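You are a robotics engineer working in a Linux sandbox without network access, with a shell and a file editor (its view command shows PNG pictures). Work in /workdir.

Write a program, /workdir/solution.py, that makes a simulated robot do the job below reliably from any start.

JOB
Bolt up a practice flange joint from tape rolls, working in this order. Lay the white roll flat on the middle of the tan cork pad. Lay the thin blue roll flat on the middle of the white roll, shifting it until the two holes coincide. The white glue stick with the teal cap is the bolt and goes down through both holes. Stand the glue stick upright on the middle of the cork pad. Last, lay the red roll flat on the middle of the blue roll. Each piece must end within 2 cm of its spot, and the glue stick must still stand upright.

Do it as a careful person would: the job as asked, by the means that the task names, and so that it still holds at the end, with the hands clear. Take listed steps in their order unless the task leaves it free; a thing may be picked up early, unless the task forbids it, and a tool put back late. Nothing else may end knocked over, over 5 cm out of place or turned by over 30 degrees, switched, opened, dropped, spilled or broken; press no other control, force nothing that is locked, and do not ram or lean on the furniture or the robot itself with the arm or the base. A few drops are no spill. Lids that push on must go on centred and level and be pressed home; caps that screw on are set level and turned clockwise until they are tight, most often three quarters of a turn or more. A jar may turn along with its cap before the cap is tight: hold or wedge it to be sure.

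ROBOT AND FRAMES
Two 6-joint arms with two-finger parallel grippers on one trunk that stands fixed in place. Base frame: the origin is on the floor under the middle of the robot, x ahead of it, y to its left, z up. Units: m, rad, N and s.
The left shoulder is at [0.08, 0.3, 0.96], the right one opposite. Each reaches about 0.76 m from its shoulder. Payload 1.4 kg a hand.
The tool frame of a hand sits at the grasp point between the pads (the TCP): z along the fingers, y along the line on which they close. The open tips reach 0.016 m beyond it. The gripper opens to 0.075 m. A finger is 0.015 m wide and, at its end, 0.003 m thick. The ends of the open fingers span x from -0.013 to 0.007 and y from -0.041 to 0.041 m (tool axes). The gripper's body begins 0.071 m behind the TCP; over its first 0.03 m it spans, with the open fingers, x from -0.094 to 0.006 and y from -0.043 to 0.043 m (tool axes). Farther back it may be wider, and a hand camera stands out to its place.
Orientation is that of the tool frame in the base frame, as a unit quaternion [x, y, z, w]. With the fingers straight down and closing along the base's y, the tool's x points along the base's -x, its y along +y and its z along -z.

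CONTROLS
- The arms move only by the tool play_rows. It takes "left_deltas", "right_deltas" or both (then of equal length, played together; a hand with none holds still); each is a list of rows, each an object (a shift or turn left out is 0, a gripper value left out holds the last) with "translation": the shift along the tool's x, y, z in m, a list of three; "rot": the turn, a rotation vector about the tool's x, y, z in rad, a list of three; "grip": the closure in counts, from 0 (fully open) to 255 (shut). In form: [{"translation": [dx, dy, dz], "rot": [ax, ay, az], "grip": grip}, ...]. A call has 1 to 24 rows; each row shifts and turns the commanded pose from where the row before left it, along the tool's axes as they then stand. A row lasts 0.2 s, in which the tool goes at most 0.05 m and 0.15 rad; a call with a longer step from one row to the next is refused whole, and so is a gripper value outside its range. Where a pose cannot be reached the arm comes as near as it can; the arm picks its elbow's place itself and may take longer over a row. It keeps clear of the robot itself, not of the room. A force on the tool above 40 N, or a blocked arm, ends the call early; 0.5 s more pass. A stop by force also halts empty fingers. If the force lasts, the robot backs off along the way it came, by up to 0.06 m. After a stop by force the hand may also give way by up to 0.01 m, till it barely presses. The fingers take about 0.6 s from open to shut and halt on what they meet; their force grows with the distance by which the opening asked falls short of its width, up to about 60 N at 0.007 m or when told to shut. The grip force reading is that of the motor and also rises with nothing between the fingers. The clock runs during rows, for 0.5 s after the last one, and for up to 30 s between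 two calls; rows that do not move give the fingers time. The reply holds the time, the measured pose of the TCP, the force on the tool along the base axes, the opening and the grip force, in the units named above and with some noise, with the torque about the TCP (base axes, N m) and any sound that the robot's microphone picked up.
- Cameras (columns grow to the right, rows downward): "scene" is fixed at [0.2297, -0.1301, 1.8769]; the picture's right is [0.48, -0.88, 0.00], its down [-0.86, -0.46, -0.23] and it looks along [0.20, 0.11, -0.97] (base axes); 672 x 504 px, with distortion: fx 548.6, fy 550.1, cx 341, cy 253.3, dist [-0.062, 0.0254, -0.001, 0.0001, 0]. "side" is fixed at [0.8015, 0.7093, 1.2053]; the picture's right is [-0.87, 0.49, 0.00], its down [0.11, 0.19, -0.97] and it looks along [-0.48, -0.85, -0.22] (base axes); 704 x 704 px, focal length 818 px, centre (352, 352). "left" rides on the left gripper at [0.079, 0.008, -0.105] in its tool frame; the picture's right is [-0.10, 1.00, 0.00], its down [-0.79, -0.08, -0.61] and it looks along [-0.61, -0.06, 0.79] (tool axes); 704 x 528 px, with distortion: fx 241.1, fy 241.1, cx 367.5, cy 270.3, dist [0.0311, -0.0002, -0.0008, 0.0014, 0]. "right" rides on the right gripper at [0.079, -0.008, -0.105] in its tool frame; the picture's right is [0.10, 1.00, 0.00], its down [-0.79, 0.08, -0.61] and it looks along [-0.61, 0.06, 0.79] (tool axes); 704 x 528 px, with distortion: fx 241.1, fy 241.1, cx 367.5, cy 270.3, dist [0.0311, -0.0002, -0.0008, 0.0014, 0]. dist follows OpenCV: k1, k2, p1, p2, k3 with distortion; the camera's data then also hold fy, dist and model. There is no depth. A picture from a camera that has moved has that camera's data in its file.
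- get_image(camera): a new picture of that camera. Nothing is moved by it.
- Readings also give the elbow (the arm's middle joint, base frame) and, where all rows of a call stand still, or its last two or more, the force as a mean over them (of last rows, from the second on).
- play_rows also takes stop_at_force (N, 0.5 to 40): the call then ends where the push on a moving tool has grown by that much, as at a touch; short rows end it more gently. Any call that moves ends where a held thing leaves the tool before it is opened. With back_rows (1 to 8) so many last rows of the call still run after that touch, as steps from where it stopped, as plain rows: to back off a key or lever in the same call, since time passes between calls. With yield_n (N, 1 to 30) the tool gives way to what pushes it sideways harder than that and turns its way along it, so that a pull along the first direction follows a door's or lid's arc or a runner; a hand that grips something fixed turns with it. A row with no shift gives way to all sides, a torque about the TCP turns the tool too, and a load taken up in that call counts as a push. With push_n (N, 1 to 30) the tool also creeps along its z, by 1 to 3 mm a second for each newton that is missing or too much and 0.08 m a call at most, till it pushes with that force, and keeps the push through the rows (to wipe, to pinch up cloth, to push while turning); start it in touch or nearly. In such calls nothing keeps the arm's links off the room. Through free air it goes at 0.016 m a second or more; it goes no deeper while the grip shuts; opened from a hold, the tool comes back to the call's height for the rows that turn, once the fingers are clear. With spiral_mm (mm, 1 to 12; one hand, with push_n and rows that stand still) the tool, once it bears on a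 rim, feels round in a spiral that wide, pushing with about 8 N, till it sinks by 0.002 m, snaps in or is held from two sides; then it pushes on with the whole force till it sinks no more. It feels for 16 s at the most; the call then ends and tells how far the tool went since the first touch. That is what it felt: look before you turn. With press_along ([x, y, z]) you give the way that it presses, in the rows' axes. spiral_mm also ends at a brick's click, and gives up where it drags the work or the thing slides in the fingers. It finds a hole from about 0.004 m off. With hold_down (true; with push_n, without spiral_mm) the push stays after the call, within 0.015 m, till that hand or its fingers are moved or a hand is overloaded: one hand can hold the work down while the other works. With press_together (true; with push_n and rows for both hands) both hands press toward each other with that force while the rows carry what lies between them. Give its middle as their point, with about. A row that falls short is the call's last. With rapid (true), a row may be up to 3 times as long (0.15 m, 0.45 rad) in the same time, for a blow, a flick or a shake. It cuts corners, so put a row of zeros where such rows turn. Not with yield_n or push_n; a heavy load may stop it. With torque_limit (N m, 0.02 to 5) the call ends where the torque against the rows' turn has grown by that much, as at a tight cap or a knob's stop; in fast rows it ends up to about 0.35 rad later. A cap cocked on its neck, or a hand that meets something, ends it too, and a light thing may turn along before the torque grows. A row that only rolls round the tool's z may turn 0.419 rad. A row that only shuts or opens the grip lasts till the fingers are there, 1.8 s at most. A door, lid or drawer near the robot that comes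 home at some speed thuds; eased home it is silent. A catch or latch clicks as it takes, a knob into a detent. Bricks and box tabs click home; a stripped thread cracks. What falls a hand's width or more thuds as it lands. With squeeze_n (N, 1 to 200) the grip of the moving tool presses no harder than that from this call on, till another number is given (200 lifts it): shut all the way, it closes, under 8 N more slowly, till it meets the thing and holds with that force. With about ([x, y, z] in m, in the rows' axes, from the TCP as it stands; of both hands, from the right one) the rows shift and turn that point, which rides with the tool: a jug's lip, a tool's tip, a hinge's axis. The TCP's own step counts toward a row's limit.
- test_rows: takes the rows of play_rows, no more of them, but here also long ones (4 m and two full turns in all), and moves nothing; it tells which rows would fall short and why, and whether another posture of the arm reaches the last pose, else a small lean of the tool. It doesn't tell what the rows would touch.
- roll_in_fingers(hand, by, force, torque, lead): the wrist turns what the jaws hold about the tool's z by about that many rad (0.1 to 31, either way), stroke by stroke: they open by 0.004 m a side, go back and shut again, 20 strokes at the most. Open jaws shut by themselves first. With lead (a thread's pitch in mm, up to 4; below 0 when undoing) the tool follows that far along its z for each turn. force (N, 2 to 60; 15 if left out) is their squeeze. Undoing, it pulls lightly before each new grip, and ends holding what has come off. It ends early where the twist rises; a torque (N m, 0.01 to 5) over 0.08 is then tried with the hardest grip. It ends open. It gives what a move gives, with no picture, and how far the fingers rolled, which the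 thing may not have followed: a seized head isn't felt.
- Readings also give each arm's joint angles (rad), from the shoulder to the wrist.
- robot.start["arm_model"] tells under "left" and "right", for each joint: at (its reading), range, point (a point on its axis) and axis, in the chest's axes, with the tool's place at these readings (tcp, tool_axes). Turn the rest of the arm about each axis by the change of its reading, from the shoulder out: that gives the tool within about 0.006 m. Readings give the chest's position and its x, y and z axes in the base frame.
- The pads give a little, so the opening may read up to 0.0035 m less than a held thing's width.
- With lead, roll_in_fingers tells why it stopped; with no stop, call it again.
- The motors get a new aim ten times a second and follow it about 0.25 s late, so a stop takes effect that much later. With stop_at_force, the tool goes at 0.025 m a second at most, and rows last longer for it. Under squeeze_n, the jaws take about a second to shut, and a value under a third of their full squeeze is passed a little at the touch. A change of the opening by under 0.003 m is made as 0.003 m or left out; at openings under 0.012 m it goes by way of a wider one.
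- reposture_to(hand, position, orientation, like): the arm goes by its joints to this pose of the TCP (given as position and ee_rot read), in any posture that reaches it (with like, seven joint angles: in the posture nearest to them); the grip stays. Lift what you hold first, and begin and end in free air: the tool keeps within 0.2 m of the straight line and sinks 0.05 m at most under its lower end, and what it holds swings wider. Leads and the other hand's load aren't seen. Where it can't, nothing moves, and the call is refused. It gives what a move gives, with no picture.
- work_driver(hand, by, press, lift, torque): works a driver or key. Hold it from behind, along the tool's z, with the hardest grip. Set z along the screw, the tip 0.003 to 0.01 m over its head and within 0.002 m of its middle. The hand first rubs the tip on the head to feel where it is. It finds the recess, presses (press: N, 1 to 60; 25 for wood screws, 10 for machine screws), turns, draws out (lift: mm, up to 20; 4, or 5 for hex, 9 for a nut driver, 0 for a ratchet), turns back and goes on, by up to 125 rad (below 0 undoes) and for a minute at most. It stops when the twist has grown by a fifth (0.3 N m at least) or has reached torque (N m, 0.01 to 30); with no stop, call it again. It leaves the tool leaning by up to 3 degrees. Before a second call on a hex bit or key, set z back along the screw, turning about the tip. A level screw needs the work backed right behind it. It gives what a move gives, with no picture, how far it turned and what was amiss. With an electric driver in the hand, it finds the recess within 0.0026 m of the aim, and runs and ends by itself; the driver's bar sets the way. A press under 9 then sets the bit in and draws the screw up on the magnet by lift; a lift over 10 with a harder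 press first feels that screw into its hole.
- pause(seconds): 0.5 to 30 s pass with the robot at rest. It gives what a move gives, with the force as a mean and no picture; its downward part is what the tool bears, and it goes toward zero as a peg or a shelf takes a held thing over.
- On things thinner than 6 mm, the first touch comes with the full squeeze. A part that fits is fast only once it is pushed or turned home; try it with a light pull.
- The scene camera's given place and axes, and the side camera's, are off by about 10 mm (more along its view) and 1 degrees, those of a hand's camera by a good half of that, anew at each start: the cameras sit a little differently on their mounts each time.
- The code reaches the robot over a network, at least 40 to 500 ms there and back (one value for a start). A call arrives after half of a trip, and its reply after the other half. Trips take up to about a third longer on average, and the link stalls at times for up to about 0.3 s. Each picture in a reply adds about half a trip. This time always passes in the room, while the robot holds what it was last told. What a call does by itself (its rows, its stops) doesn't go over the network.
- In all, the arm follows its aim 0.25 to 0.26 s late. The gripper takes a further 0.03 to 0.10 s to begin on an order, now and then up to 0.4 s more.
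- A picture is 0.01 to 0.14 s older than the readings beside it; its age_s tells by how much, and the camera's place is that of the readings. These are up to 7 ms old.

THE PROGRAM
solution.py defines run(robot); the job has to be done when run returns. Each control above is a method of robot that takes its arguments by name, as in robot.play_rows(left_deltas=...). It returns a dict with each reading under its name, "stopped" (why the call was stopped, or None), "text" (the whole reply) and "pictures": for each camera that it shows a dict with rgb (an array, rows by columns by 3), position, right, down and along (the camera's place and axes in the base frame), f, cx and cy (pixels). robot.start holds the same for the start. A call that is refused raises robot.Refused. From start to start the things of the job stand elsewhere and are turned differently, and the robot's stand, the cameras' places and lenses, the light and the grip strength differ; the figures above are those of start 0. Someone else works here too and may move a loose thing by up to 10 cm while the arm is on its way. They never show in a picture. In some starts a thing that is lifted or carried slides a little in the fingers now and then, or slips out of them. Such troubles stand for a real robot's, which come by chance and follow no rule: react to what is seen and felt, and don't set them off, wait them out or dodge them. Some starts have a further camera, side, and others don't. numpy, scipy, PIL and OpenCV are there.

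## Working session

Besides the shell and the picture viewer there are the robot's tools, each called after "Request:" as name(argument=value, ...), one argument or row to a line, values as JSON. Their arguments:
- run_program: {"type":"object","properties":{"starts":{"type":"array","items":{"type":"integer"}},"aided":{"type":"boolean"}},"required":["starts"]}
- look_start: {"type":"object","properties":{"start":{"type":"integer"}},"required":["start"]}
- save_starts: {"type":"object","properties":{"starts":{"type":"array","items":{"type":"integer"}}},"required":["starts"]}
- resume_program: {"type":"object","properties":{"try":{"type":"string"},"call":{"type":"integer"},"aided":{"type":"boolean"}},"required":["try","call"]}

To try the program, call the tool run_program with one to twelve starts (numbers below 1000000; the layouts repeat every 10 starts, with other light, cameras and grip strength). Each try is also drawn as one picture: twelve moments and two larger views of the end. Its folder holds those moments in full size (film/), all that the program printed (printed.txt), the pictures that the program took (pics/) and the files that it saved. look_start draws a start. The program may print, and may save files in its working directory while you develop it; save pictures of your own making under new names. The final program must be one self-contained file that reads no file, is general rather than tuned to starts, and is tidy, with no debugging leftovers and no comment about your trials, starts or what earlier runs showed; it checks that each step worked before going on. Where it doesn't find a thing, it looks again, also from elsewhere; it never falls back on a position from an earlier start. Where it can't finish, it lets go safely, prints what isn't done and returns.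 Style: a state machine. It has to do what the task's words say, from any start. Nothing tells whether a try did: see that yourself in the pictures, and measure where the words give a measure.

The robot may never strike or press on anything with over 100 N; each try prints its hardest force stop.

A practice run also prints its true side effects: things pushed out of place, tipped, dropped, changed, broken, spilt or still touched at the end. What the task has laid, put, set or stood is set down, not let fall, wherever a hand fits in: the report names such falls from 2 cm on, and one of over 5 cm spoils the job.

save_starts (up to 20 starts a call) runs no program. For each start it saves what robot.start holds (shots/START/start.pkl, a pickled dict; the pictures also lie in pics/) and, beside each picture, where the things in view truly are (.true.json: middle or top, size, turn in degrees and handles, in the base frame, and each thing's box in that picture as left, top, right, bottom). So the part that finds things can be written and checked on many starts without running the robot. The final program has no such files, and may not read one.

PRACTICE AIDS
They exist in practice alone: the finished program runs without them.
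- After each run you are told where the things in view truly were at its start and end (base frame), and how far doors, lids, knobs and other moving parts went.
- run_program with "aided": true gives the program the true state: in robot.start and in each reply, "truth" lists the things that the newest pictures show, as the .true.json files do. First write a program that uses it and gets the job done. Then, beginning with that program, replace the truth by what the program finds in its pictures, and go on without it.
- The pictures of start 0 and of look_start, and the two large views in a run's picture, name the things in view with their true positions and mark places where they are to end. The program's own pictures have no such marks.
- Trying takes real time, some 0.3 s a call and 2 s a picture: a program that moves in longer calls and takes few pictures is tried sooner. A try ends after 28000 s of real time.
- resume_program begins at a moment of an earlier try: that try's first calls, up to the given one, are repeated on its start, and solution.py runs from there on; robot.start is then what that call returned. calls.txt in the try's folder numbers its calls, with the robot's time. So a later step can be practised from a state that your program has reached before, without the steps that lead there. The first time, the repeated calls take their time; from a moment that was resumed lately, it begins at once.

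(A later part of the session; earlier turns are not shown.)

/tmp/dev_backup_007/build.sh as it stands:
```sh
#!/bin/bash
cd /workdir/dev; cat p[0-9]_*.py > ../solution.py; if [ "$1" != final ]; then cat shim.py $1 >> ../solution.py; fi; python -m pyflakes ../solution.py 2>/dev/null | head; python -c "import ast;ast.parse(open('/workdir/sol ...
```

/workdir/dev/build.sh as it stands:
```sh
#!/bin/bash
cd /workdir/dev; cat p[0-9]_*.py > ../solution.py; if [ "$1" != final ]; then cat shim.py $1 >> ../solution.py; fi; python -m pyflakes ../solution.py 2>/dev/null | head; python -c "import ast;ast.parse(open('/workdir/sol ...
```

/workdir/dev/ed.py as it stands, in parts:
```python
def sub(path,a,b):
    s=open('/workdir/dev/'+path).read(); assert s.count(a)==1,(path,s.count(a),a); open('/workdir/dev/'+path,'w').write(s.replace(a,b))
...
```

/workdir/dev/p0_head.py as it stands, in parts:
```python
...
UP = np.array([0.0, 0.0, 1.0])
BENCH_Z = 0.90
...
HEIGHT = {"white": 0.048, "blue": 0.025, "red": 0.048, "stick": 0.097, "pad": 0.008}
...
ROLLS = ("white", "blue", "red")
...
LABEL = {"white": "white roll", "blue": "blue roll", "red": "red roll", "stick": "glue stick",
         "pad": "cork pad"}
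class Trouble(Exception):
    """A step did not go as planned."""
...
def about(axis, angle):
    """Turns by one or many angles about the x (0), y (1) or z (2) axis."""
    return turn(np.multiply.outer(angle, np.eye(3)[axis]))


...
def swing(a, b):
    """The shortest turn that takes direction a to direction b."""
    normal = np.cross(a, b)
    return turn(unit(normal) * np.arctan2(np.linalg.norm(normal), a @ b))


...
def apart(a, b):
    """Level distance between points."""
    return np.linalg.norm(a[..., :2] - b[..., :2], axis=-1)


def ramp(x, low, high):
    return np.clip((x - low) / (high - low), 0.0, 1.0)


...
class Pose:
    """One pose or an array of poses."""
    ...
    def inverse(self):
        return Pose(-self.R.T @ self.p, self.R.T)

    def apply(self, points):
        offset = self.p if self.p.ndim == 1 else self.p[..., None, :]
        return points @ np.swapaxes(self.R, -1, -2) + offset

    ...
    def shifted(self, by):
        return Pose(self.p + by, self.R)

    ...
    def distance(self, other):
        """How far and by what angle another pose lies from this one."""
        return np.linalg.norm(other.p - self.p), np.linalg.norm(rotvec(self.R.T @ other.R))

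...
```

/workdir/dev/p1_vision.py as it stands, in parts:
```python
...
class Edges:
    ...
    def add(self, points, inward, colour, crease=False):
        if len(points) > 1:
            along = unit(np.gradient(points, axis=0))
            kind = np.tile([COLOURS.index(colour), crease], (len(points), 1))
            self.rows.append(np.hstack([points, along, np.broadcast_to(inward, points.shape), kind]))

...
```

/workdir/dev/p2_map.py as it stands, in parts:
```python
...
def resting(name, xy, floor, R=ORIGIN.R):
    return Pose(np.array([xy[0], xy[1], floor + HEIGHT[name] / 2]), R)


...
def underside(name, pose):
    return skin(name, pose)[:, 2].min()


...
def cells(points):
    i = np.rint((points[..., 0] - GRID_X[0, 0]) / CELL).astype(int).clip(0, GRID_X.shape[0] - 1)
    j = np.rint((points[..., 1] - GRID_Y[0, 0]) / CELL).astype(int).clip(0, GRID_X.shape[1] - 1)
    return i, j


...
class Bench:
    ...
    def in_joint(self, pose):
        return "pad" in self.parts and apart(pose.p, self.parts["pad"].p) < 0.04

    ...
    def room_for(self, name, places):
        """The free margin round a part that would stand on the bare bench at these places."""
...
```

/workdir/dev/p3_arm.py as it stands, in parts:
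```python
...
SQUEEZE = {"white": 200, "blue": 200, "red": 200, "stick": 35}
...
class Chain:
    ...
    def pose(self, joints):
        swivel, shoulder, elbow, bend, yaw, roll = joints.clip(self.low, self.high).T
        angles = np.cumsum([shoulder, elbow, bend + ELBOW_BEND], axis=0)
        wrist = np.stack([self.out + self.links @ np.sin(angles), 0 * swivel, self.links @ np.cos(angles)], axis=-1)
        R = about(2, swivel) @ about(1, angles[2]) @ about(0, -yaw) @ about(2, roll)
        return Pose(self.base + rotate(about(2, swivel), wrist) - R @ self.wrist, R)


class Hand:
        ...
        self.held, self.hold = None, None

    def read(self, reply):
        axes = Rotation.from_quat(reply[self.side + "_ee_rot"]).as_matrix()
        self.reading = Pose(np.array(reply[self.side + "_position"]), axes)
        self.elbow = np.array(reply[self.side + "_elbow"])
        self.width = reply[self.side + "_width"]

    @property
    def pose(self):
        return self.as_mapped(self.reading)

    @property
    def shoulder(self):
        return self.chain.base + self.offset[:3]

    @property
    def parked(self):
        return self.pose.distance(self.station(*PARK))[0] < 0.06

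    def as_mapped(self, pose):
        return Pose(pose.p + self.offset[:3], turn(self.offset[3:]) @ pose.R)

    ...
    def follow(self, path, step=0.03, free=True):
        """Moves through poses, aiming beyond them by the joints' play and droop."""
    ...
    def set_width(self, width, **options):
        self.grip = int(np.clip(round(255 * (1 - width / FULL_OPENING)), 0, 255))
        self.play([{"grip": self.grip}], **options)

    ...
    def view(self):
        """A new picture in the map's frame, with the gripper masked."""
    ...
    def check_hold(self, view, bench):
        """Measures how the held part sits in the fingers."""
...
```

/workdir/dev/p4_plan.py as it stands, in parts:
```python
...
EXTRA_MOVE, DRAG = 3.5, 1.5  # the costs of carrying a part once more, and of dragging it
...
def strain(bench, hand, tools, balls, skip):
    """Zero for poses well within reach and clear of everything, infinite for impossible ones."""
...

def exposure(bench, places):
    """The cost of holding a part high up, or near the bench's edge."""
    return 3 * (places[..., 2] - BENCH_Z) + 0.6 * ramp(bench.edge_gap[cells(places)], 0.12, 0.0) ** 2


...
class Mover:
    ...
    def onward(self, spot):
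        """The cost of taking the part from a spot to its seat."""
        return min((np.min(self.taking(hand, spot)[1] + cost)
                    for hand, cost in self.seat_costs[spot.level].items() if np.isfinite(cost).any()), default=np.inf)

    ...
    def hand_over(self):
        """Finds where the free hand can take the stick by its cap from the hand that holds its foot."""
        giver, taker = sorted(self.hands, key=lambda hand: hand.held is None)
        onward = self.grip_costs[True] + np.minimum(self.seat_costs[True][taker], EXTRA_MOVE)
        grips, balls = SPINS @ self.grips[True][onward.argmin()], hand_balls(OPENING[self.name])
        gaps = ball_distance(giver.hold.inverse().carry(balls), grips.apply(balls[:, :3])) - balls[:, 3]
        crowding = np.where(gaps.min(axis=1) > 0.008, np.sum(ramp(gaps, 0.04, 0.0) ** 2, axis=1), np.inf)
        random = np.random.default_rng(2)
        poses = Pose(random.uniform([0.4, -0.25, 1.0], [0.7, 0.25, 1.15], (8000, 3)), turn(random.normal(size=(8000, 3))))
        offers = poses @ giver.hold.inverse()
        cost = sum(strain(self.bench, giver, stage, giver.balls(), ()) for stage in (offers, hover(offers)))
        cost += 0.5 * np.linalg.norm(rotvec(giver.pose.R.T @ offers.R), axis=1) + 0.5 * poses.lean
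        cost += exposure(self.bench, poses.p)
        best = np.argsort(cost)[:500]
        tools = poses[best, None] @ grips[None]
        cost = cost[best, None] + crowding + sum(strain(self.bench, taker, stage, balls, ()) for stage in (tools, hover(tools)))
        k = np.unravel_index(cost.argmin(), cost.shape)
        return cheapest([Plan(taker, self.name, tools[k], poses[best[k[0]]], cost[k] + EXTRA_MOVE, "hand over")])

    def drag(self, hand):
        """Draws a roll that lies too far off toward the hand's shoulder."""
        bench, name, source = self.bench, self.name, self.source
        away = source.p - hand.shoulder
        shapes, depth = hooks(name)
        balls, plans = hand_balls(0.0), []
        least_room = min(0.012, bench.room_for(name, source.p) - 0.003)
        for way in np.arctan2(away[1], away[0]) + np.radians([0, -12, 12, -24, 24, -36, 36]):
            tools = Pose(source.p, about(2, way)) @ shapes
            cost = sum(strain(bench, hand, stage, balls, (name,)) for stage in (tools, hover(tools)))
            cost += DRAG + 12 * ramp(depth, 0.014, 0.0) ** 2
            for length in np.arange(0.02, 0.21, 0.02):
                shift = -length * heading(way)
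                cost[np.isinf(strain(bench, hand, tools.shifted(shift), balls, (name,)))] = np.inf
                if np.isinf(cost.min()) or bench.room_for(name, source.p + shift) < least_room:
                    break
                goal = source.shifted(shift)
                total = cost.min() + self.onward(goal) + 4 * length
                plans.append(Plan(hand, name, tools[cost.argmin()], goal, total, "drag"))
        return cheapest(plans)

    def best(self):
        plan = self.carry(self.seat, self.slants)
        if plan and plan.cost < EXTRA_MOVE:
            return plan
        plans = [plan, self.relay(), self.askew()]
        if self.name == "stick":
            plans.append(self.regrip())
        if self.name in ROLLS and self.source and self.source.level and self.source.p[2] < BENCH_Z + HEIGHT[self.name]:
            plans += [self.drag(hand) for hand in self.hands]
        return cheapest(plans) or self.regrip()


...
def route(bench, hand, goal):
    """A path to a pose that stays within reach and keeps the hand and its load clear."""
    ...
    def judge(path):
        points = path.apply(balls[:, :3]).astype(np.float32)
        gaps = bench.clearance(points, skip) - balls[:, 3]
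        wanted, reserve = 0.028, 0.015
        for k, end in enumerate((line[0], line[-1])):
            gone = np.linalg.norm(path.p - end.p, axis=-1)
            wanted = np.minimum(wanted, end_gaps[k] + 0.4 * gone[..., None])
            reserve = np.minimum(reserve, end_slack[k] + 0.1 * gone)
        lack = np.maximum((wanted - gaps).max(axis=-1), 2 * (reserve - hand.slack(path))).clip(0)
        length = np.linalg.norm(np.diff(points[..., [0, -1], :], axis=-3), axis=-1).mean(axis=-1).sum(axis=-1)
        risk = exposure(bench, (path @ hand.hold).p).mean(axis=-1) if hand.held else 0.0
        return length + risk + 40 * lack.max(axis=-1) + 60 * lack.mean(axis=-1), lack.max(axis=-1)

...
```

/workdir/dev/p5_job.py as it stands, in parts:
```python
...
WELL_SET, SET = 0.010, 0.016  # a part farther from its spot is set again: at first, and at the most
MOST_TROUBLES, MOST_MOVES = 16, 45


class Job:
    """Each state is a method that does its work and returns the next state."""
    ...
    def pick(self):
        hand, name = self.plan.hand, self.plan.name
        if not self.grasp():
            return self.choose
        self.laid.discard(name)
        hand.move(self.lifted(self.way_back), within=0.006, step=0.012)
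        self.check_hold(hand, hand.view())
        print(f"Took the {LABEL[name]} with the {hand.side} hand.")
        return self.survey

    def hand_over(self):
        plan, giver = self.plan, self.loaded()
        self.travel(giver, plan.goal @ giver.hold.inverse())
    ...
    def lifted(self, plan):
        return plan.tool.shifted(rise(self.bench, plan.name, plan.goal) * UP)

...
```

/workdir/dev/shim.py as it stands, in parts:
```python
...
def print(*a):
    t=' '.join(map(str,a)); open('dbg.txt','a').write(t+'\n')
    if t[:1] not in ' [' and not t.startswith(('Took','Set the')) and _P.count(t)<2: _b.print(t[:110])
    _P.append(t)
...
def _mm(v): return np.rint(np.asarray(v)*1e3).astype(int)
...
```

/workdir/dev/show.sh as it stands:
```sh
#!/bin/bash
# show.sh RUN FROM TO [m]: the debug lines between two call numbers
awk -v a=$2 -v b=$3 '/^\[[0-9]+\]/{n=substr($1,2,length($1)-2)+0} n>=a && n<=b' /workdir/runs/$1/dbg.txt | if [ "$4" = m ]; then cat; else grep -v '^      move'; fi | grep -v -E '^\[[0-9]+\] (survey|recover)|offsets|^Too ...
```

```bash
cd /workdir/dev; mkdir -p ../bak015; cp p*.py ../bak015/; cat ed.py; python - <<'E'
from ed import *
sub('p4_plan.py','''def exposure(bench, places):
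    """The cost of holding a part high up, or near the bench's edge."""
    return 3 * (places[..., 2] - BENCH_Z) + 0.6 * ramp(bench.edge_gap[cells(places)], 0.12, 0.0) ** 2
''','''def remoteness(hand, places):
    return ramp(apart(places, hand.shoulder), 0.55, 0.67) ** 2


def exposure(bench, hand, places):
    """The cost of holding a part high up, near the bench's edge or at the end of the hand's reach."""
    brink = ramp(bench.edge_gap[cells(places)], 0.12, 0.0) ** 2
    return 3 * (places[..., 2] - BENCH_Z) + 0.6 * brink + 0.8 * remoteness(hand, places)
''')
sub('p4_plan.py','exposure(self.bench, poses.p)','exposure(self.bench, giver, poses.p)')
sub('p4_plan.py','exposure(bench, (path @ hand.hold).p)','exposure(bench, hand, (path @ hand.hold).p)')
sub('p4_plan.py','''np.radians([0, -12, 12, -24, 24, -36, 36]):
            tools = Pose(source.p, about(2, way)) @ shapes''','''np.radians(np.arange(-60, 61, 12)):
            tools = Pose(source.p, swing(UP, source.axis) @ about(2, way)) @ shapes''')
sub('p4_plan.py','''                cost[np.isinf(strain(bench, hand, tools.shifted(shift), balls, (name,)))] = np.inf
                if np.isinf(cost.min()) or bench.room_for(name, source.p + shift) < least_room:
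                    break
                goal = source.shifted(shift)
                total = cost.min() + self.onward(goal) + 4 * length
''','''                goal = resting(name, source.p + shift, BENCH_Z)
                room = bench.room_for(name, goal.p)
                cost[np.isinf(strain(bench, hand, tools.shifted(shift), balls, (name,)))] = np.inf
                if np.isinf(cost.min()) or room < least_room:
                    break
                total = cost.min() + self.onward(goal) + 4 * length + remoteness(hand, goal.p) + ramp(room, 0.01, 0.0)
''')
sub('p4_plan.py','''        if self.name in ROLLS and self.source and self.source.level and self.source.p[2] < BENCH_Z + HEIGHT[self.name]:
''','''        elif self.source and underside(self.name, self.source) < BENCH_Z + 0.012:
''')
sub('p3_arm.py','''    def as_mapped(self, pose):''','''    @property
    def bite(self):
        """How far the fingertips reach below the top of the held part."""
        tips = self.hold.inverse().apply(np.array([[0.0065, 0.0, 0.016], [-0.0065, 0.0, 0.016]]))
        return HEIGHT[self.held] / 2 - tips[:, 2].min()

    def as_mapped(self, pose):''')
sub('p5_job.py','''        self.check_hold(hand, hand.view())
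        print(f"Took''','''        self.check_hold(hand, hand.view())
        if hand.bite < LEAST_BITE and self.way_back.goal.level:
            print(f"The {LABEL[name]} has slid to the fingertips; putting it back.")
            self.plan = self.way_back
            return self.place
        print(f"Took''')
sub('p5_job.py','MOST_TROUBLES, MOST_MOVES = 16, 45\n','LEAST_BITE = 0.008\nMOST_TROUBLES, MOST_MOVES = 16, 45\n')
E
./build.sh
export OMP_NUM_THREADS=1; (timeout 560 python t_fallen.py red 3 1 > /tmp/f1.txt &  timeout 560 python t_fallen.py red 9 7 > /tmp/f2.txt; wait); cat /tmp/f1.txt /tmp/f2.txt
```

```text
def sub(path,a,b):
    s=open('/workdir/dev/'+path).read(); assert s.count(a)==1,(path,s.count(a),a); open('/workdir/dev/'+path,'w').write(s.replace(a,b))
def between(path,a,b,new):
    s=open('/workdir/dev/'+path).read(); i=s.index(a); j=s.index(b,i+1); open('/workdir/dev/'+path,'w').write(s[:i]+new+s[j:])
3 red [ 0.64 -0.11]  -180  -150  -120   -90   -60   -30     0    30    60    90   120   150
   lean  0 gap 0.00     .     .     .     .     .    d.     X   dd.    d.     .     .     .
   lean  0 gap 0.03     .     .     .     .     .    d.     X     X    d.     .     .     .
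   lean 35 gap 0.00     .     .     .     .    d.    d.     X   dd.    d.    d.     .     .
   lean 65 gap 0.00     .     .     .     .    d.    d.     X     X    d.    d.     .     .
1 red [0.59 0.01]  -180  -150  -120   -90   -60   -30     0    30    60    90   120   150
   lean  0 gap 0.00     .     .     .     .     .     .     X     .     .     .     .     .
   lean  0 gap 0.03     .     .     .     .     .     .     X    d.     .     .     .     .
   lean 35 gap 0.00     .     .     .     .     .    d.     X    d.     .     .     .     .
   lean 65 gap 0.00     .     .     .     .     .    d.     X    d.     .     .     .     .
bad 10 of 96
9 red [ 0.62 -0.02]  -180  -150  -120   -90   -60   -30     0    30    60    90   120   150
   lean  0 gap 0.00     .     .     .     .     .    d.     X    d.     .     .     .     .
   lean  0 gap 0.03     .     .     .     .     .    d.     X    d.     .     .     .     .
   lean 35 gap 0.00     .     .     .     .     .    d.     X    d.     .     .     .     .
   lean 65 gap 0.00     .     .     .     .     .    d.     X    d.     .     .     .     .
7 red [ 0.56 -0.02]  -180  -150  -120   -90   -60   -30     0    30    60    90   120   150
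   lean  0 gap 0.00     .     .     .     .     .     .     .     .     .     .     .     .
   lean  0 gap 0.03     .     .     .     .     .     .     .     .     .     .     .     .
   lean 35 gap 0.00     .     .     .     .     .    d.     X    d.     .     .     .     .
   lean 65 gap 0.00     .     .     .     .     .    d.     X    d.     .     .     .     .
bad 6 of 96
```

```bash
cd /workdir/dev; python - <<'E'
from ed import *
sub('p4_plan.py','''            cost += DRAG + 12 * ramp(depth, 0.014, 0.0) ** 2
''','''            cost += DRAG + 12 * ramp(depth, 0.014, 0.0) ** 2 + 3 * EXTRA_MOVE * ramp(source.lean, 0.2, 0.5)
''')
E
cat > sab.py <<'E'


# ---- practice only: let go of parts on the way
SAB={'stick':(0.35,0.9),'red':(0.6,0.92)}
_pl=Job.place; _DONE=set()
def _sab(self):
    name,hand=self.plan.name,self.plan.hand
    if name in SAB and name not in _DONE and self.bench.in_joint(self.plan.goal):
        _DONE.add(name)
        rng=np.random.default_rng(int(abs(hand.reading.p.sum())*1e5))
        path=route(self.bench,hand,self.lifted(self.plan))
        s=np.cumsum([0]+[a.distance(b)[0] for a,b in zip(path,path[1:])]); k=int(np.searchsorted(s,rng.uniform(*SAB[name])*s[-1]))+1
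        hand.follow(path[:k],step=0.022); print(f'SAB {name} at {_mm((hand.pose@hand.hold).p)}')
        try: hand.set_width(hand.width+0.012); hand.set_width(0.0,squeeze_n=SQUEEZE[name])
        except Trouble: pass
        raise Trouble('practice drop')
    return _pl(self)
Job.place=_sab
E
./build.sh sab.py
```

```text
(no output)
```

Request:
run_program(
  starts=[0,1,2,4,6,8],
)

```text
start 0: the program ran to its end; ended at 326 s after 201 calls; force stops 0; side effects: none; picture: runs/016_start0/film.png
truly, at the start (base frame, m): parcel tape roll middle [0.433, -0.212, 0.924], turned 81.0 degrees; cork pad middle [0.469, -0.045, 0.904], turned -106.0 degrees; masking tape middle [0.617, 0.064, 0.912], turned -79.0 degrees; glue stick middle [0.42, 0.265, 0.948], turned -14.0 degrees; parcel tape roll middle [0.586, -0.268, 0.924], turned -98.0 degrees; wax sponge middle [0.53, 0.224, 0.916]; care cards drawer middle [0.542, -0.46, 0.755], slid to 0.0 (shut 0.0, open 0.32); swing tags drawer middle [0.542, 0.08, 0.755], slid to 0.0 (shut 0.0, open 0.32); open wax tin middle [0.7, 0.31, 0.908], turned -180.0 degrees
truly, at the end (base frame, m): parcel tape roll middle [0.47, -0.043, 0.932], turned 104.0 degrees; cork pad middle [0.469, -0.045, 0.904], turned -106.0 degrees; masking tape middle [0.471, -0.043, 0.968], turned -94.0 degrees; glue stick middle [0.474, -0.04, 0.956], turned -175.0 degrees; parcel tape roll middle [0.474, -0.04, 1.005], turned -153.0 degrees; wax sponge middle [0.53, 0.224, 0.916]; care cards drawer middle [0.542, -0.46, 0.755], slid to 0.0 (shut 0.0, open 0.32)
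truly, parts that move: care cards drawer slides from 0 (shut) to 320 (open) mm: 0 at the start, 0 to 0 on the way, 0 at the end; swing tags drawer slides from 0 (shut) to 320 (open) mm: 0 at the start, 0 to 0 on the way, 0 at the end
SAB stick at [ 523   42 1046]
Trouble: practice drop.
The glue stick has slipped out of the fingers.
SAB red at [ 527 -126 1039]
Trouble: practice drop.
The red roll has slipped out of the fingers.
The joint is done.

start 1: the program ran to its end; ended at 160 s after 100 calls; force stops 0; side effects: glue stick tipped; glue stick was dropped, not set down; picture: runs/016_start1/film.png
truly, at the start (base frame, m): parcel tape roll middle [0.551, -0.145, 0.924], turned 171.0 degrees; cork pad middle [0.59, 0.01, 0.904], turned -165.0 degrees; masking tape middle [0.639, 0.17, 0.912], turned -163.0 degrees; glue stick middle [0.52, 0.155, 0.948], turned 139.0 degrees; parcel tape roll middle [0.754, -0.226, 0.924], turned 150.0 degrees; wax sponge middle [0.599, 0.3, 0.916]; care cards drawer middle [0.642, -0.46, 0.755], slid to 0.0 (shut 0.0, open 0.32); swing tags drawer middle [0.642, 0.08, 0.755], slid to 0.0 (shut 0.0, open 0.32); open wax tin middle [0.8, 0.31, 0.908], turned -180.0 degrees
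truly, at the end (base frame, m): parcel tape roll middle [0.597, 0.011, 0.932], turned -162.0 degrees; cork pad middle [0.59, 0.01, 0.904], turned -165.0 degrees; masking tape middle [0.597, 0.009, 0.968], turned 148.0 degrees; glue stick middle [0.555, 0.077, 0.913], turned 105.0 degrees; parcel tape roll middle [0.754, -0.226, 0.924], turned 150.0 degrees; wax sponge middle [0.599, 0.3, 0.916]
truly, parts that move: care cards drawer slides from 0 (shut) to 320 (open) mm: 0 at the start, 0 to 0 on the way, 0 at the end; swing tags drawer slides from 0 (shut) to 320 (open) mm: 0 at the start, 0 to 0 on the way, 0 at the end
SAB stick at [ 598   83 1046]
Trouble: practice drop.
The glue stick has slipped out of the fingers.
Trouble: no way to bring the glue stick to its place.
Trouble: no way to bring the glue stick to its place.
Not in place: glue stick, red roll.

start 2: the program ran to its end; ended at 586 s after 432 calls; force stops 0; side effects: none; picture: runs/016_start2/film.png
truly, at the start (base frame, m): parcel tape roll middle [0.548, -0.228, 0.924], turned -84.0 degrees; cork pad middle [0.57, -0.055, 0.904], turned 21.0 degrees; masking tape middle [0.546, 0.103, 0.912], turned -25.0 degrees; glue stick middle [0.515, 0.234, 0.948], turned 90.0 degrees; parcel tape roll middle [0.779, -0.178, 0.924], turned 170.0 degrees; wax sponge middle [0.63, 0.246, 0.916]; care cards drawer middle [0.642, -0.56, 0.755], slid to 0.0 (shut 0.0, open 0.32); swing tags drawer middle [0.642, -0.02, 0.755], slid to 0.0 (shut 0.0, open 0.32); open wax tin middle [0.8, 0.21, 0.908], turned -180.0 degrees
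truly, at the end (base frame, m): parcel tape roll middle [0.566, -0.041, 0.932], turned -57.0 degrees; cork pad middle [0.57, -0.055, 0.904], turned 21.0 degrees; masking tape middle [0.57, -0.039, 0.968], turned -61.0 degrees; glue stick middle [0.576, -0.05, 0.956], turned 121.0 degrees; parcel tape roll middle [0.576, -0.036, 1.005], turned 176.0 degrees; wax sponge middle [0.63, 0.246, 0.916]
truly, parts that move: care cards drawer slides from 0 (shut) to 320 (open) mm: 0 at the start, 0 to 0 on the way, 0 at the end; swing tags drawer slides from 0 (shut) to 320 (open) mm: 0 at the start, 0 to 0 on the way, 0 at the end
SAB stick at [ 558   67 1045]
Trouble: practice drop.
The glue stick has slipped out of the fingers.
Handed the glue stick over.
Drew the red roll nearer.
SAB red at [ 571  -73 1050]
Trouble: practice drop.
The red roll has slipped out of the fingers.
The joint is done.

start 4: the program ran to its end; ended at 295 s after 178 calls; force stops 0; side effects: tape on the floor; tape was dropped, not set down; glue stick was dropped, not set down; picture: runs/016_start4/film.png
truly, at the start (base frame, m): parcel tape roll middle [0.586, -0.178, 0.924], turned 121.0 degrees; cork pad middle [0.601, 0.007, 0.904], turned 89.0 degrees; masking tape middle [0.663, 0.162, 0.912], turned -108.0 degrees; glue stick middle [0.561, 0.235, 0.948], turned -24.0 degrees; parcel tape roll middle [0.756, -0.242, 0.924], turned -137.0 degrees; wax sponge middle [0.68, 0.296, 0.916]; care cards drawer middle [0.692, -0.51, 0.755], slid to 0.0 (shut 0.0, open 0.32); swing tags drawer middle [0.692, 0.03, 0.755], slid to 0.0 (shut 0.0, open 0.32)
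truly, at the end (base frame, m): parcel tape roll middle [0.604, 0.01, 0.932], turned 157.0 degrees; cork pad middle [0.601, 0.007, 0.904], turned 89.0 degrees; masking tape middle [0.606, 0.007, 0.968], turned -129.0 degrees; glue stick middle [0.604, 0.006, 0.956], turned -155.0 degrees; parcel tape roll middle [0.328, -0.154, 0.024], turned 106.0 degrees
truly, parts that move: care cards drawer slides from 0 (shut) to 320 (open) mm: 0 at the start, 0 to 0 on the way, 0 at the end; swing tags drawer slides from 0 (shut) to 320 (open) mm: 0 at the start, 0 to 0 on the way, 0 at the end; sensitivity dial turns from 0 (shut) to 70 (open) degrees: -0 at the start, -0 to -0 on the way, -0 at the end
SAB stick at [ 623   33 1066]
Trouble: practice drop.
The glue stick has slipped out of the fingers.
Drew the red roll nearer.
SAB red at [ 606  -44 1061]
Trouble: practice drop.
The red roll has slipped out of the fingers.
Trouble: no way to bring the red roll to its place.
Trouble: no way to bring the red roll to its place.
Not in place: red roll.

start 6: the program ran to its end; ended at 338 s after 184 calls; force stops 0; side effects: none; picture: runs/016_start6/film.png
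truly, at the start (base frame, m): parcel tape roll middle [0.539, -0.287, 0.924], turned -3.0 degrees; cork pad middle [0.448, -0.092, 0.904], turned -112.0 degrees; masking tape middle [0.63, 0.0, 0.912], turned -143.0 degrees; glue stick middle [0.472, 0.225, 0.948], turned -177.0 degrees; parcel tape roll middle [0.692, -0.316, 0.924], turned -79.0 degrees; wax sponge middle [0.602, 0.2, 0.916]; care cards drawer middle [0.542, -0.56, 0.755], slid to 0.0 (shut 0.0, open 0.32); swing tags drawer middle [0.542, -0.02, 0.755], slid to 0.0 (shut 0.0, open 0.32); open wax tin middle [0.7, 0.21, 0.908], turned -180.0 degrees
truly, at the end (base frame, m): parcel tape roll middle [0.451, -0.091, 0.932], turned 31.0 degrees; cork pad middle [0.448, -0.092, 0.904], turned -112.0 degrees; masking tape middle [0.453, -0.092, 0.968], turned -171.0 degrees; glue stick middle [0.457, -0.087, 0.956], turned 136.0 degrees; parcel tape roll middle [0.458, -0.089, 1.005], turned -179.0 degrees; care cards drawer middle [0.542, -0.56, 0.755], slid to 0.0 (shut 0.0, open 0.32); wax sponge middle [0.602, 0.2, 0.916]
truly, parts that move: care cards drawer slides from 0 (shut) to 320 (open) mm: 0 at the start, 0 to 0 on the way, 0 at the end; swing tags drawer slides from 0 (shut) to 320 (open) mm: 0 at the start, 0 to 0 on the way, 0 at the end; sensitivity dial turns from 0 (shut) to 70 (open) degrees: -0 at the start, -0 to -0 on the way, -0 at the end
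SAB stick at [ 461  -39 1059]
Trouble: practice drop.
The glue stick has slipped out of the fingers.
SAB red at [ 512 -153 1042]
Trouble: practice drop.
The red roll has slipped out of the fingers.
The joint is done.

start 8: the program ran to its end; ended at 326 s after 198 calls; force stops 0; side effects: none; picture: runs/016_start8/film.png
truly, at the start (base frame, m): parcel tape roll middle [0.545, -0.218, 0.924], turned -57.0 degrees; cork pad middle [0.539, -0.062, 0.904], turned -95.0 degrees; masking tape middle [0.552, 0.094, 0.912], turned 59.0 degrees; glue stick middle [0.661, 0.173, 0.948], turned -53.0 degrees; parcel tape roll middle [0.701, -0.162, 0.924], turned 86.0 degrees; wax sponge middle [0.63, 0.26, 0.916]; care cards drawer middle [0.642, -0.41, 0.755], slid to 0.0 (shut 0.0, open 0.32); swing tags drawer middle [0.642, 0.13, 0.755], slid to 0.0 (shut 0.0, open 0.32); open wax tin middle [0.8, 0.36, 0.908], turned -180.0 degrees
truly, at the end (base frame, m): parcel tape roll middle [0.541, -0.062, 0.932], turned -40.0 degrees; cork pad middle [0.539, -0.061, 0.904], turned -95.0 degrees; masking tape middle [0.542, -0.062, 0.968], turned 30.0 degrees; glue stick middle [0.543, -0.062, 0.956], turned -74.0 degrees; parcel tape roll middle [0.542, -0.063, 1.005], turned 139.0 degrees; wax sponge middle [0.63, 0.26, 0.916]
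truly, parts that move: care cards drawer slides from 0 (shut) to 320 (open) mm: 0 at the start, 0 to 0 on the way, 0 at the end; swing tags drawer slides from 0 (shut) to 320 (open) mm: 0 at the start, 0 to 0 on the way, 0 at the end; sensitivity dial turns from 0 (shut) to 70 (open) degrees: -0 at the start, -0 to -0 on the way, -0 at the end
Trouble: the blue roll is not where it was.
SAB stick at [ 596  107 1025]
Trouble: practice drop.
The glue stick has slipped out of the fingers.
SAB red at [ 590 -116 1053]
Trouble: practice drop.
The red roll has slipped out of the fingers.
Drew the red roll nearer.
The joint is done.
```

```bash
cd /workdir/dev; ./show.sh 016_start4 85 200; echo; ./show.sh 016_start1 85 200;  echo; ./show.sh 016_start2 85 500 | grep -v '^    ov.* | '
```

```text
    ov24 map {'red': [777, -265, 924], 'pad': [620, -12, 904], 'white': [621, -11, 933], 'blue': [623, -13, 968]} miss {'white': 1.8, 'blue': 2.8}
SAB stick at [ 623   33 1066]
Trouble: practice drop.
The glue stick has slipped out of the fingers.
    ov25 map {'red': [777, -265, 924], 'pad': [620, -12, 904], 'white': [621, -11, 933], 'blue': [623, -13, 968], 'stick': [621, 92, 918, 91]} miss {'white': 1.8, 'blue': 2.8}
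[106] pick stick left cost 3.48 tilt 30 off -43 roll -15 slack 31 goal [620 -12 956]
    ov26 white 0.84/44 s1 | blue 0.94/36 s1 | pad 0.75/28 s0 | T stick 0.86/86 s0 [-1  0  0] do [ 2 -1 -4] [-1.1 -0.9 -0.3]
    ov27 white 0.83/42 s0 | blue 0.97/31 s0 | pad 0.82/28 s0 | T stick 0.86/86 s0 [0 0 0] do [0 0 0] [-0.2 -0.1 -0. ]
    ov28 pad 0.75/27 s0 | white 0.87/25 s0 | red 0.00/0 s0 ** | T stick 0.83/86 s0 [ 0 -1  0] do [0 0 1] [-0. -0.  0.]
    ov held stick 0.87/71 s1 [ 2  0 -2] [-3.9 -0.4 -0.1] w 0.0237
    ov29 map {'red': [777, -265, 924], 'pad': [620, -12, 904], 'white': [621, -11, 933], 'blue': [623, -13, 968]} miss {'white': 1.8, 'blue': 2.8}
[119] place stick left cost 1.50 tilt 69 off -1 roll 1 slack 96 goal [620 -12 956]
    ov held stick 0.91/71 s0 [1 0 0] [ 0.3  0.  -0. ] w 0.0237
    ov30 T blue 0.96/56 s0 [1 0 0] | red 0.87/114 s0 | white 0.38/14 s0 ** do [-2  0  2] [1.4 0.4 0.5]
    ov held stick 0.88/71 s0 [0 0 0] [ 0.2 -0.  -0. ] w 0.0237
    ov31 T blue 0.96/51 s0 [1 1 0] | red 0.90/116 s0 | white 0.32/10 s0 ** do [-1 -1  0] [ 0.1  0.1 -0.1]
    ov held stick 0.87/71 s0 [0 0 0] [ 0.1  0.1 -0. ] w 0.0237
    ov32 T blue 1.00/49 s0 [0 0 0] | red 0.86/116 s0 | white 0.26/6 s0 ** do [0 0 0] [ 0.1 -0.1  0. ]
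    ov held stick 0.69/20 s0 [0 0 0] [ 0. -0. -0.] w 0.0237
    ov33 T blue 1.00/65 s0 [0 0 0] | white 0.85/44 s1 | pad 0.90/18 s0 do [ 0 -1  0] [0.1 0.  0. ]
      touch 1 calls at [-1  0  0] hold [32 -1 27] lean 0.5
    ov34 map {'red': [777, -265, 924], 'pad': [620, -12, 904], 'white': [621, -11, 933], 'blue': [623, -13, 969], 'stick': [622, -13, 956]} miss {'white': 1.8, 'blue': 2.7, 'stick': 1.6}
[138] drag red right cost 4.95 tilt 54 off -12 roll 54 slack 38 goal [ 658 -249  924]
    ov35 T red 0.94/134 s0 [0 0 0] | pad 0.00/0 s0 ** | white 0.00/0 s0 ** do [-2 -1  2] [ 1.5  1.4 -0. ]
    ov36 T red 0.93/136 s0 [ 0 -1  0] | pad 0.00/0 s0 ** | white 0.00/0 s0 ** do [0 1 0] [0.1 0.1 0.1]
    ov37 T red 0.94/123 s1 [0 1 0] | pad 0.00/0 s0 ** | white 0.00/0 s0 ** do [ 0 -2 -1] [ 0.1 -0.1  0.7]
Drew the red roll nearer.
    ov38 map {'red': [674, -254, 924], 'pad': [620, -12, 904], 'white': [621, -11, 933], 'blue': [623, -13, 969], 'stick': [622, -13, 956]} miss {'white': 1.8, 'blue': 2.7, 'stick': 1.9}
[153] pick red right cost 2.88 tilt 56 off -1 roll 0 slack 85 goal [ 623  -13 1005]
    ov39 T red 0.89/111 s0 [0 0 0] | blue 0.99/34 s0 | stick 0.72/25 s0 do [-2  0  2] [-0.9  0.1 -0.8]
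    ov40 T red 0.87/105 s0 [0 0 0] | blue 0.93/36 s0 | stick 0.64/33 s0 do [ 0  1 -1] [ 0.1 -0.1  0. ]
    ov41 T red 0.86/70 s0 [ 0 -1  0] | white 0.89/36 s0 | blue 0.88/33 s0 do [0 1 0] [ 0.1 -0.1  0.1]
    ov held red 0.85/61 s0 [1 3 0] [ 0.1  0.4 -0. ] w 0.0177
    ov42 map {'pad': [620, -12, 904], 'white': [621, -11, 933], 'blue': [623, -13, 969], 'stick': [622, -13, 956]} miss {'white': 1.8, 'blue': 2.6, 'stick': 2.0}
SAB red at [ 606  -44 1061]
    !! call 169 None ['heard: thud']
Trouble: practice drop.
The red roll has slipped out of the fingers.
    ov43 map {'pad': [620, -12, 904], 'white': [621, -11, 933], 'blue': [625, -11, 969], 'stick': [622, -13, 956], 'red': [1009, -165, 960, 67]} miss {'white': 1.8, 'blue': 3.4, 'stick': 2.0}
Trouble: no way to bring the red roll to its place.
    ov44 map {'pad': [620, -12, 904], 'white': [621, -11, 933], 'blue': [625, -11, 969], 'stick': [622, -13, 956], 'red': [1009, -165, 960, 66]} miss {'white': 1.8, 'blue': 3.6, 'stick': 2.1}
Trouble: no way to bring the red roll to its place.
    ov45 map {'pad': [620, -12, 904], 'white': [621, -11, 933], 'blue': [625, -11, 969], 'stick': [622, -13, 956], 'red': [1009, -165, 960, 66]} miss {'white': 1.8, 'blue': 3.6, 'stick': 2.0}
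[178] give_up
Not in place: red roll.
 cpu 56 calls 178

    ov24 map {'red': [766, -228, 924], 'pad': [594, 5, 904], 'white': [600, 7, 932], 'blue': [601, 5, 968]} miss {'white': 6.5, 'blue': 2.4}
SAB stick at [ 598   83 1046]
    !! call 90 None ['heard: thud']
Trouble: practice drop.
The glue stick has slipped out of the fingers.
    ov25 map {'red': [766, -228, 924], 'pad': [594, 5, 904], 'white': [600, 7, 932], 'blue': [601, 5, 968], 'stick': [556, 72, 912, 90]} miss {'white': 6.5, 'blue': 2.4}
Trouble: no way to bring the glue stick to its place.
    ov26 map {'red': [766, -228, 924], 'pad': [594, 5, 904], 'white': [600, 7, 932], 'blue': [601, 5, 968], 'stick': [556, 72, 912, 90]} miss {'white': 6.5, 'blue': 2.4}
Trouble: no way to bring the glue stick to its place.
    ov27 map {'red': [766, -228, 924], 'pad': [594, 5, 904], 'white': [600, 7, 932], 'blue': [601, 5, 968], 'stick': [556, 72, 912, 90]} miss {'white': 6.5, 'blue': 2.4}
[100] give_up
Not in place: glue stick, red roll.
 cpu 38 calls 100

    ov23 map {'red': [757, -157, 924], 'pad': [551, -33, 904], 'white': [553, -31, 933], 'blue': [555, -33, 968]} miss {'white': 2.7, 'blue': 2.5}
SAB stick at [ 558   67 1045]
Trouble: practice drop.
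The glue stick has slipped out of the fingers.
    ov24 map {'red': [757, -157, 924], 'pad': [551, -33, 904], 'white': [553, -31, 933], 'blue': [555, -33, 968], 'stick': [653, 83, 913, 89]} miss {'white': 2.7, 'blue': 2.4}
[101] pick stick left cost 10.93 tilt 52 off -30 roll 2 slack 30 goal [653  83 913]
    ov28 held stick 0.51/86 s0 ** [0 0 0] [ 0.2  0.2 -0.2] w 0.0239
    ov29 map {'red': [757, -157, 924], 'pad': [551, -33, 904], 'white': [553, -31, 933], 'blue': [555, -33, 968]} miss {'white': 2.7, 'blue': 2.4}
[114] hand_over stick right cost 4.87 tilt 72 off 6 roll 70 slack 40 goal [ 588  134 1031]
    ov30 held stick 0.53/86 s0 ** [-1  0 -1] [ 0.5  0.  -0.3] w 0.0239
Handed the glue stick over.
    ov35 map {'red': [757, -157, 924], 'pad': [551, -33, 904], 'white': [553, -31, 933], 'blue': [555, -33, 968]} miss {'white': 2.7, 'blue': 2.4}
[130] place stick right cost 1.07 tilt 60 off 0 roll -0 slack 84 goal [551 -33 957]
    ov held stick 0.94/68 s0 [-2 -1  1] [-0.2 -0.1  0. ] w 0.0232
    ov held stick 0.94/67 s0 [0 0 0] [ 0.3 -0.3 -0. ] w 0.0232
    ov38 held stick 0.50/16 s0 ** [0 0 0] [ 0.1 -0.  -0. ] w 0.0232
      touch 1 calls at [3 1 1] hold [35  0 19] lean 1.3
    ov40 map {'red': [757, -157, 924], 'pad': [551, -33, 904], 'white': [553, -31, 933], 'blue': [555, -33, 969], 'stick': [557, -30, 956]} miss {'white': 2.7, 'blue': 2.4, 'stick': 6.3}
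[149] drag red right cost 4.93 tilt 60 off 12 roll -60 slack 11 goal [ 608 -215  924]
Drew the red roll nearer.
    ov44 map {'red': [624, -200, 924], 'pad': [551, -33, 904], 'white': [553, -31, 933], 'blue': [555, -33, 969], 'stick': [558, -30, 956]} miss {'white': 2.7, 'blue': 2.4, 'stick': 7.2}
[163] pick red right cost 1.16 tilt 53 off -1 roll -0 slack 53 goal [ 555  -33 1005]
    ov held red 0.89/62 s0 [3 4 1] [ 0.5 -0.6 -0. ] w 0.022
    ov48 map {'pad': [551, -33, 904], 'white': [553, -31, 933], 'blue': [555, -33, 969], 'stick': [558, -30, 956]} miss {'white': 2.7, 'blue': 2.4, 'stick': 7.5}
SAB red at [ 571  -73 1050]
Trouble: practice drop.
The red roll has slipped out of the fingers.
    ov49 map {'pad': [551, -33, 904], 'white': [553, -31, 933], 'blue': [545, -1, 969], 'stick': [556, -27, 956], 'red': [582, -230, 924]} miss {'white': 2.7, 'blue': 31.5, 'stick': 7.8}
[185] pick stick right cost 3.42 tilt 60 off -0 roll -0 slack 79 goal [ 560 -140  948]
    ov held stick 0.90/70 s0 [-1 -1  2] [-1.5 -0.2  0. ] w 0.0232
    ov53 map {'pad': [551, -33, 904], 'white': [553, -31, 933], 'blue': [545, -1, 969], 'red': [582, -230, 924]} miss {'white': 2.7, 'blue': 31.5}
[208] place stick right cost 1.99 tilt 61 off 1 roll 1 slack 113 goal [ 560 -140  948]
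    ov held stick 0.76/70 s0 [ 1  1 -1] [-0.   1.5  0. ] w 0.0232
    ov held stick 0.79/70 s0 [0 0 0] [0.1 0.1 0. ] w 0.0232
    ov held stick 0.78/70 s0 [0 0 0] [-0.3 -0.1 -0. ] w 0.0232
      touch 1 calls at [4 1 1] hold [37  0 17] lean 0.8
    ov57 map {'pad': [551, -33, 904], 'white': [553, -31, 933], 'blue': [544, 1, 969], 'red': [582, -230, 924], 'stick': [564, -135, 948]} miss {'white': 2.7, 'blue': 33.2}
[229] pick blue right cost 0.92 tilt 50 off 2 roll -0 slack 50 goal [553 -31 968]
    ov held blue 0.97/58 s0 [5 3 1] [-0.1 -1.   0. ] w 0.0189
    ov61 map {'pad': [551, -33, 904], 'white': [553, -31, 933], 'red': [582, -230, 924], 'stick': [564, -135, 948]} miss {'white': 2.7}
[252] place blue right cost 0.43 tilt 49 off 0 roll 1 slack 54 goal [553 -31 968]
    ov held blue 0.97/58 s0 [0 0 0] [-0.   0.1  0. ] w 0.0189
    ov held blue 0.96/58 s0 [0 0 0] [0.  0.1 0. ] w 0.0189
    ov held blue 0.97/58 s0 [0 0 0] [ 0.  -0.1  0. ] w 0.0189
    ov held blue 0.93/58 s0 [0 0 0] [-0.1  0.4  0. ] w 0.0189
      touch 1 calls at [5 3 0] hold [  6 -46  11] lean 0.7
    ov66 map {'pad': [551, -33, 904], 'white': [554, -30, 933], 'red': [582, -230, 924], 'stick': [563, -134, 948], 'blue': [554, -19, 968]} miss {'white': 4.4, 'blue': 10.9}
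[282] pick blue right cost 0.92 tilt 50 off 4 roll 0 slack 52 goal [554 -30 968]
    ov held blue 0.99/57 s0 [3 1 2] [-0.7 -0.5  0. ] w 0.0186
    ov70 map {'pad': [551, -33, 904], 'white': [554, -30, 933], 'red': [582, -230, 924], 'stick': [563, -134, 948]} miss {'white': 4.4}
[303] place blue right cost 0.37 tilt 50 off 0 roll 1 slack 51 goal [554 -30 969]
    ov held blue 0.95/57 s0 [0 0 0] [-0.  -0.2  0. ] w 0.0186
    ov held blue 0.97/57 s0 [0 0 0] [0.  0.1 0. ] w 0.0186
    ov held blue 0.97/57 s0 [0 0 0] [-0.   0.1  0. ] w 0.0186
    ov held blue 0.98/57 s0 [0 0 0] [ 0.1 -0.  -0. ] w 0.0186
      touch 1 calls at [3 2 2] hold [  7 -46  11] lean 0.2
    ov75 map {'pad': [551, -33, 904], 'white': [555, -29, 933], 'red': [582, -230, 924], 'stick': [563, -134, 948], 'blue': [552, -20, 968]} miss {'white': 5.1, 'blue': 10.1}
[333] pick stick right cost 1.46 tilt 60 off -11 roll 0 slack 103 goal [551 -33 956]
    ov held stick 0.86/70 s0 [1 1 0] [-0.2  1.8  0. ] w 0.0236
    ov79 map {'pad': [551, -33, 904], 'white': [555, -29, 933], 'red': [582, -230, 924], 'blue': [551, -19, 968]} miss {'white': 5.1, 'blue': 11.1}
[354] place stick right cost 1.04 tilt 62 off -15 roll -0 slack 87 goal [551 -33 956]
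    ov held stick 0.91/69 s0 [0 0 0] [ 0.3  0.3 -0. ] w 0.0236
    ov held stick 0.90/69 s0 [0 0 0] [-0.2 -0.1  0. ] w 0.0236
    ov held stick 0.86/69 s0 [0 0 0] [-0.2  0.1 -0. ] w 0.0236
    ov held stick 0.60/18 s0 [0 2 0] [ 0.3 -1.   0. ] w 0.0236
      touch 1 calls at [4 2 6] hold [35  0 19] lean 1.1
    ov84 map {'pad': [551, -33, 904], 'white': [555, -29, 933], 'red': [582, -230, 924], 'blue': [552, -19, 968], 'stick': [558, -31, 956]} miss {'white': 5.1, 'blue': 11.0, 'stick': 7.2}
[384] pick red right cost 0.86 tilt 53 off 1 roll -0 slack 99 goal [ 552  -19 1005]
    ov held red 0.92/62 s0 [3 1 1] [-0.  -0.1  0. ] w 0.0232
    ov88 map {'pad': [551, -33, 904], 'white': [555, -29, 933], 'blue': [551, -19, 968], 'stick': [558, -30, 956]} miss {'white': 5.1, 'blue': 11.0, 'stick': 7.4}
[401] place red right cost 0.29 tilt 53 off 10 roll 0 slack 47 goal [ 551  -19 1005]
    ov held red 0.91/62 s0 [0 0 0] [-0.2  0.4 -0. ] w 0.0232
    ov held red 0.91/62 s0 [0 0 0] [-0.2  0.4  0. ] w 0.0232
    ov held red 0.87/62 s0 [0 0 0] [-0.1  0.3 -0. ] w 0.0232
    ov held red 0.87/62 s0 [-1  0  0] [ 0.3 -0.7 -0. ] w 0.0232
      touch 1 calls at [6 3 1] hold [ 12 -43  11] lean 0.5
    ov93 map {'pad': [551, -33, 904], 'white': [555, -29, 933], 'blue': [552, -19, 968], 'stick': [558, -30, 956], 'red': [558, -16, 1005]} miss {'white': 5.1, 'blue': 10.5, 'stick': 7.5, 'red': 6.6}
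The joint is done.
 cpu 81 calls 432
```

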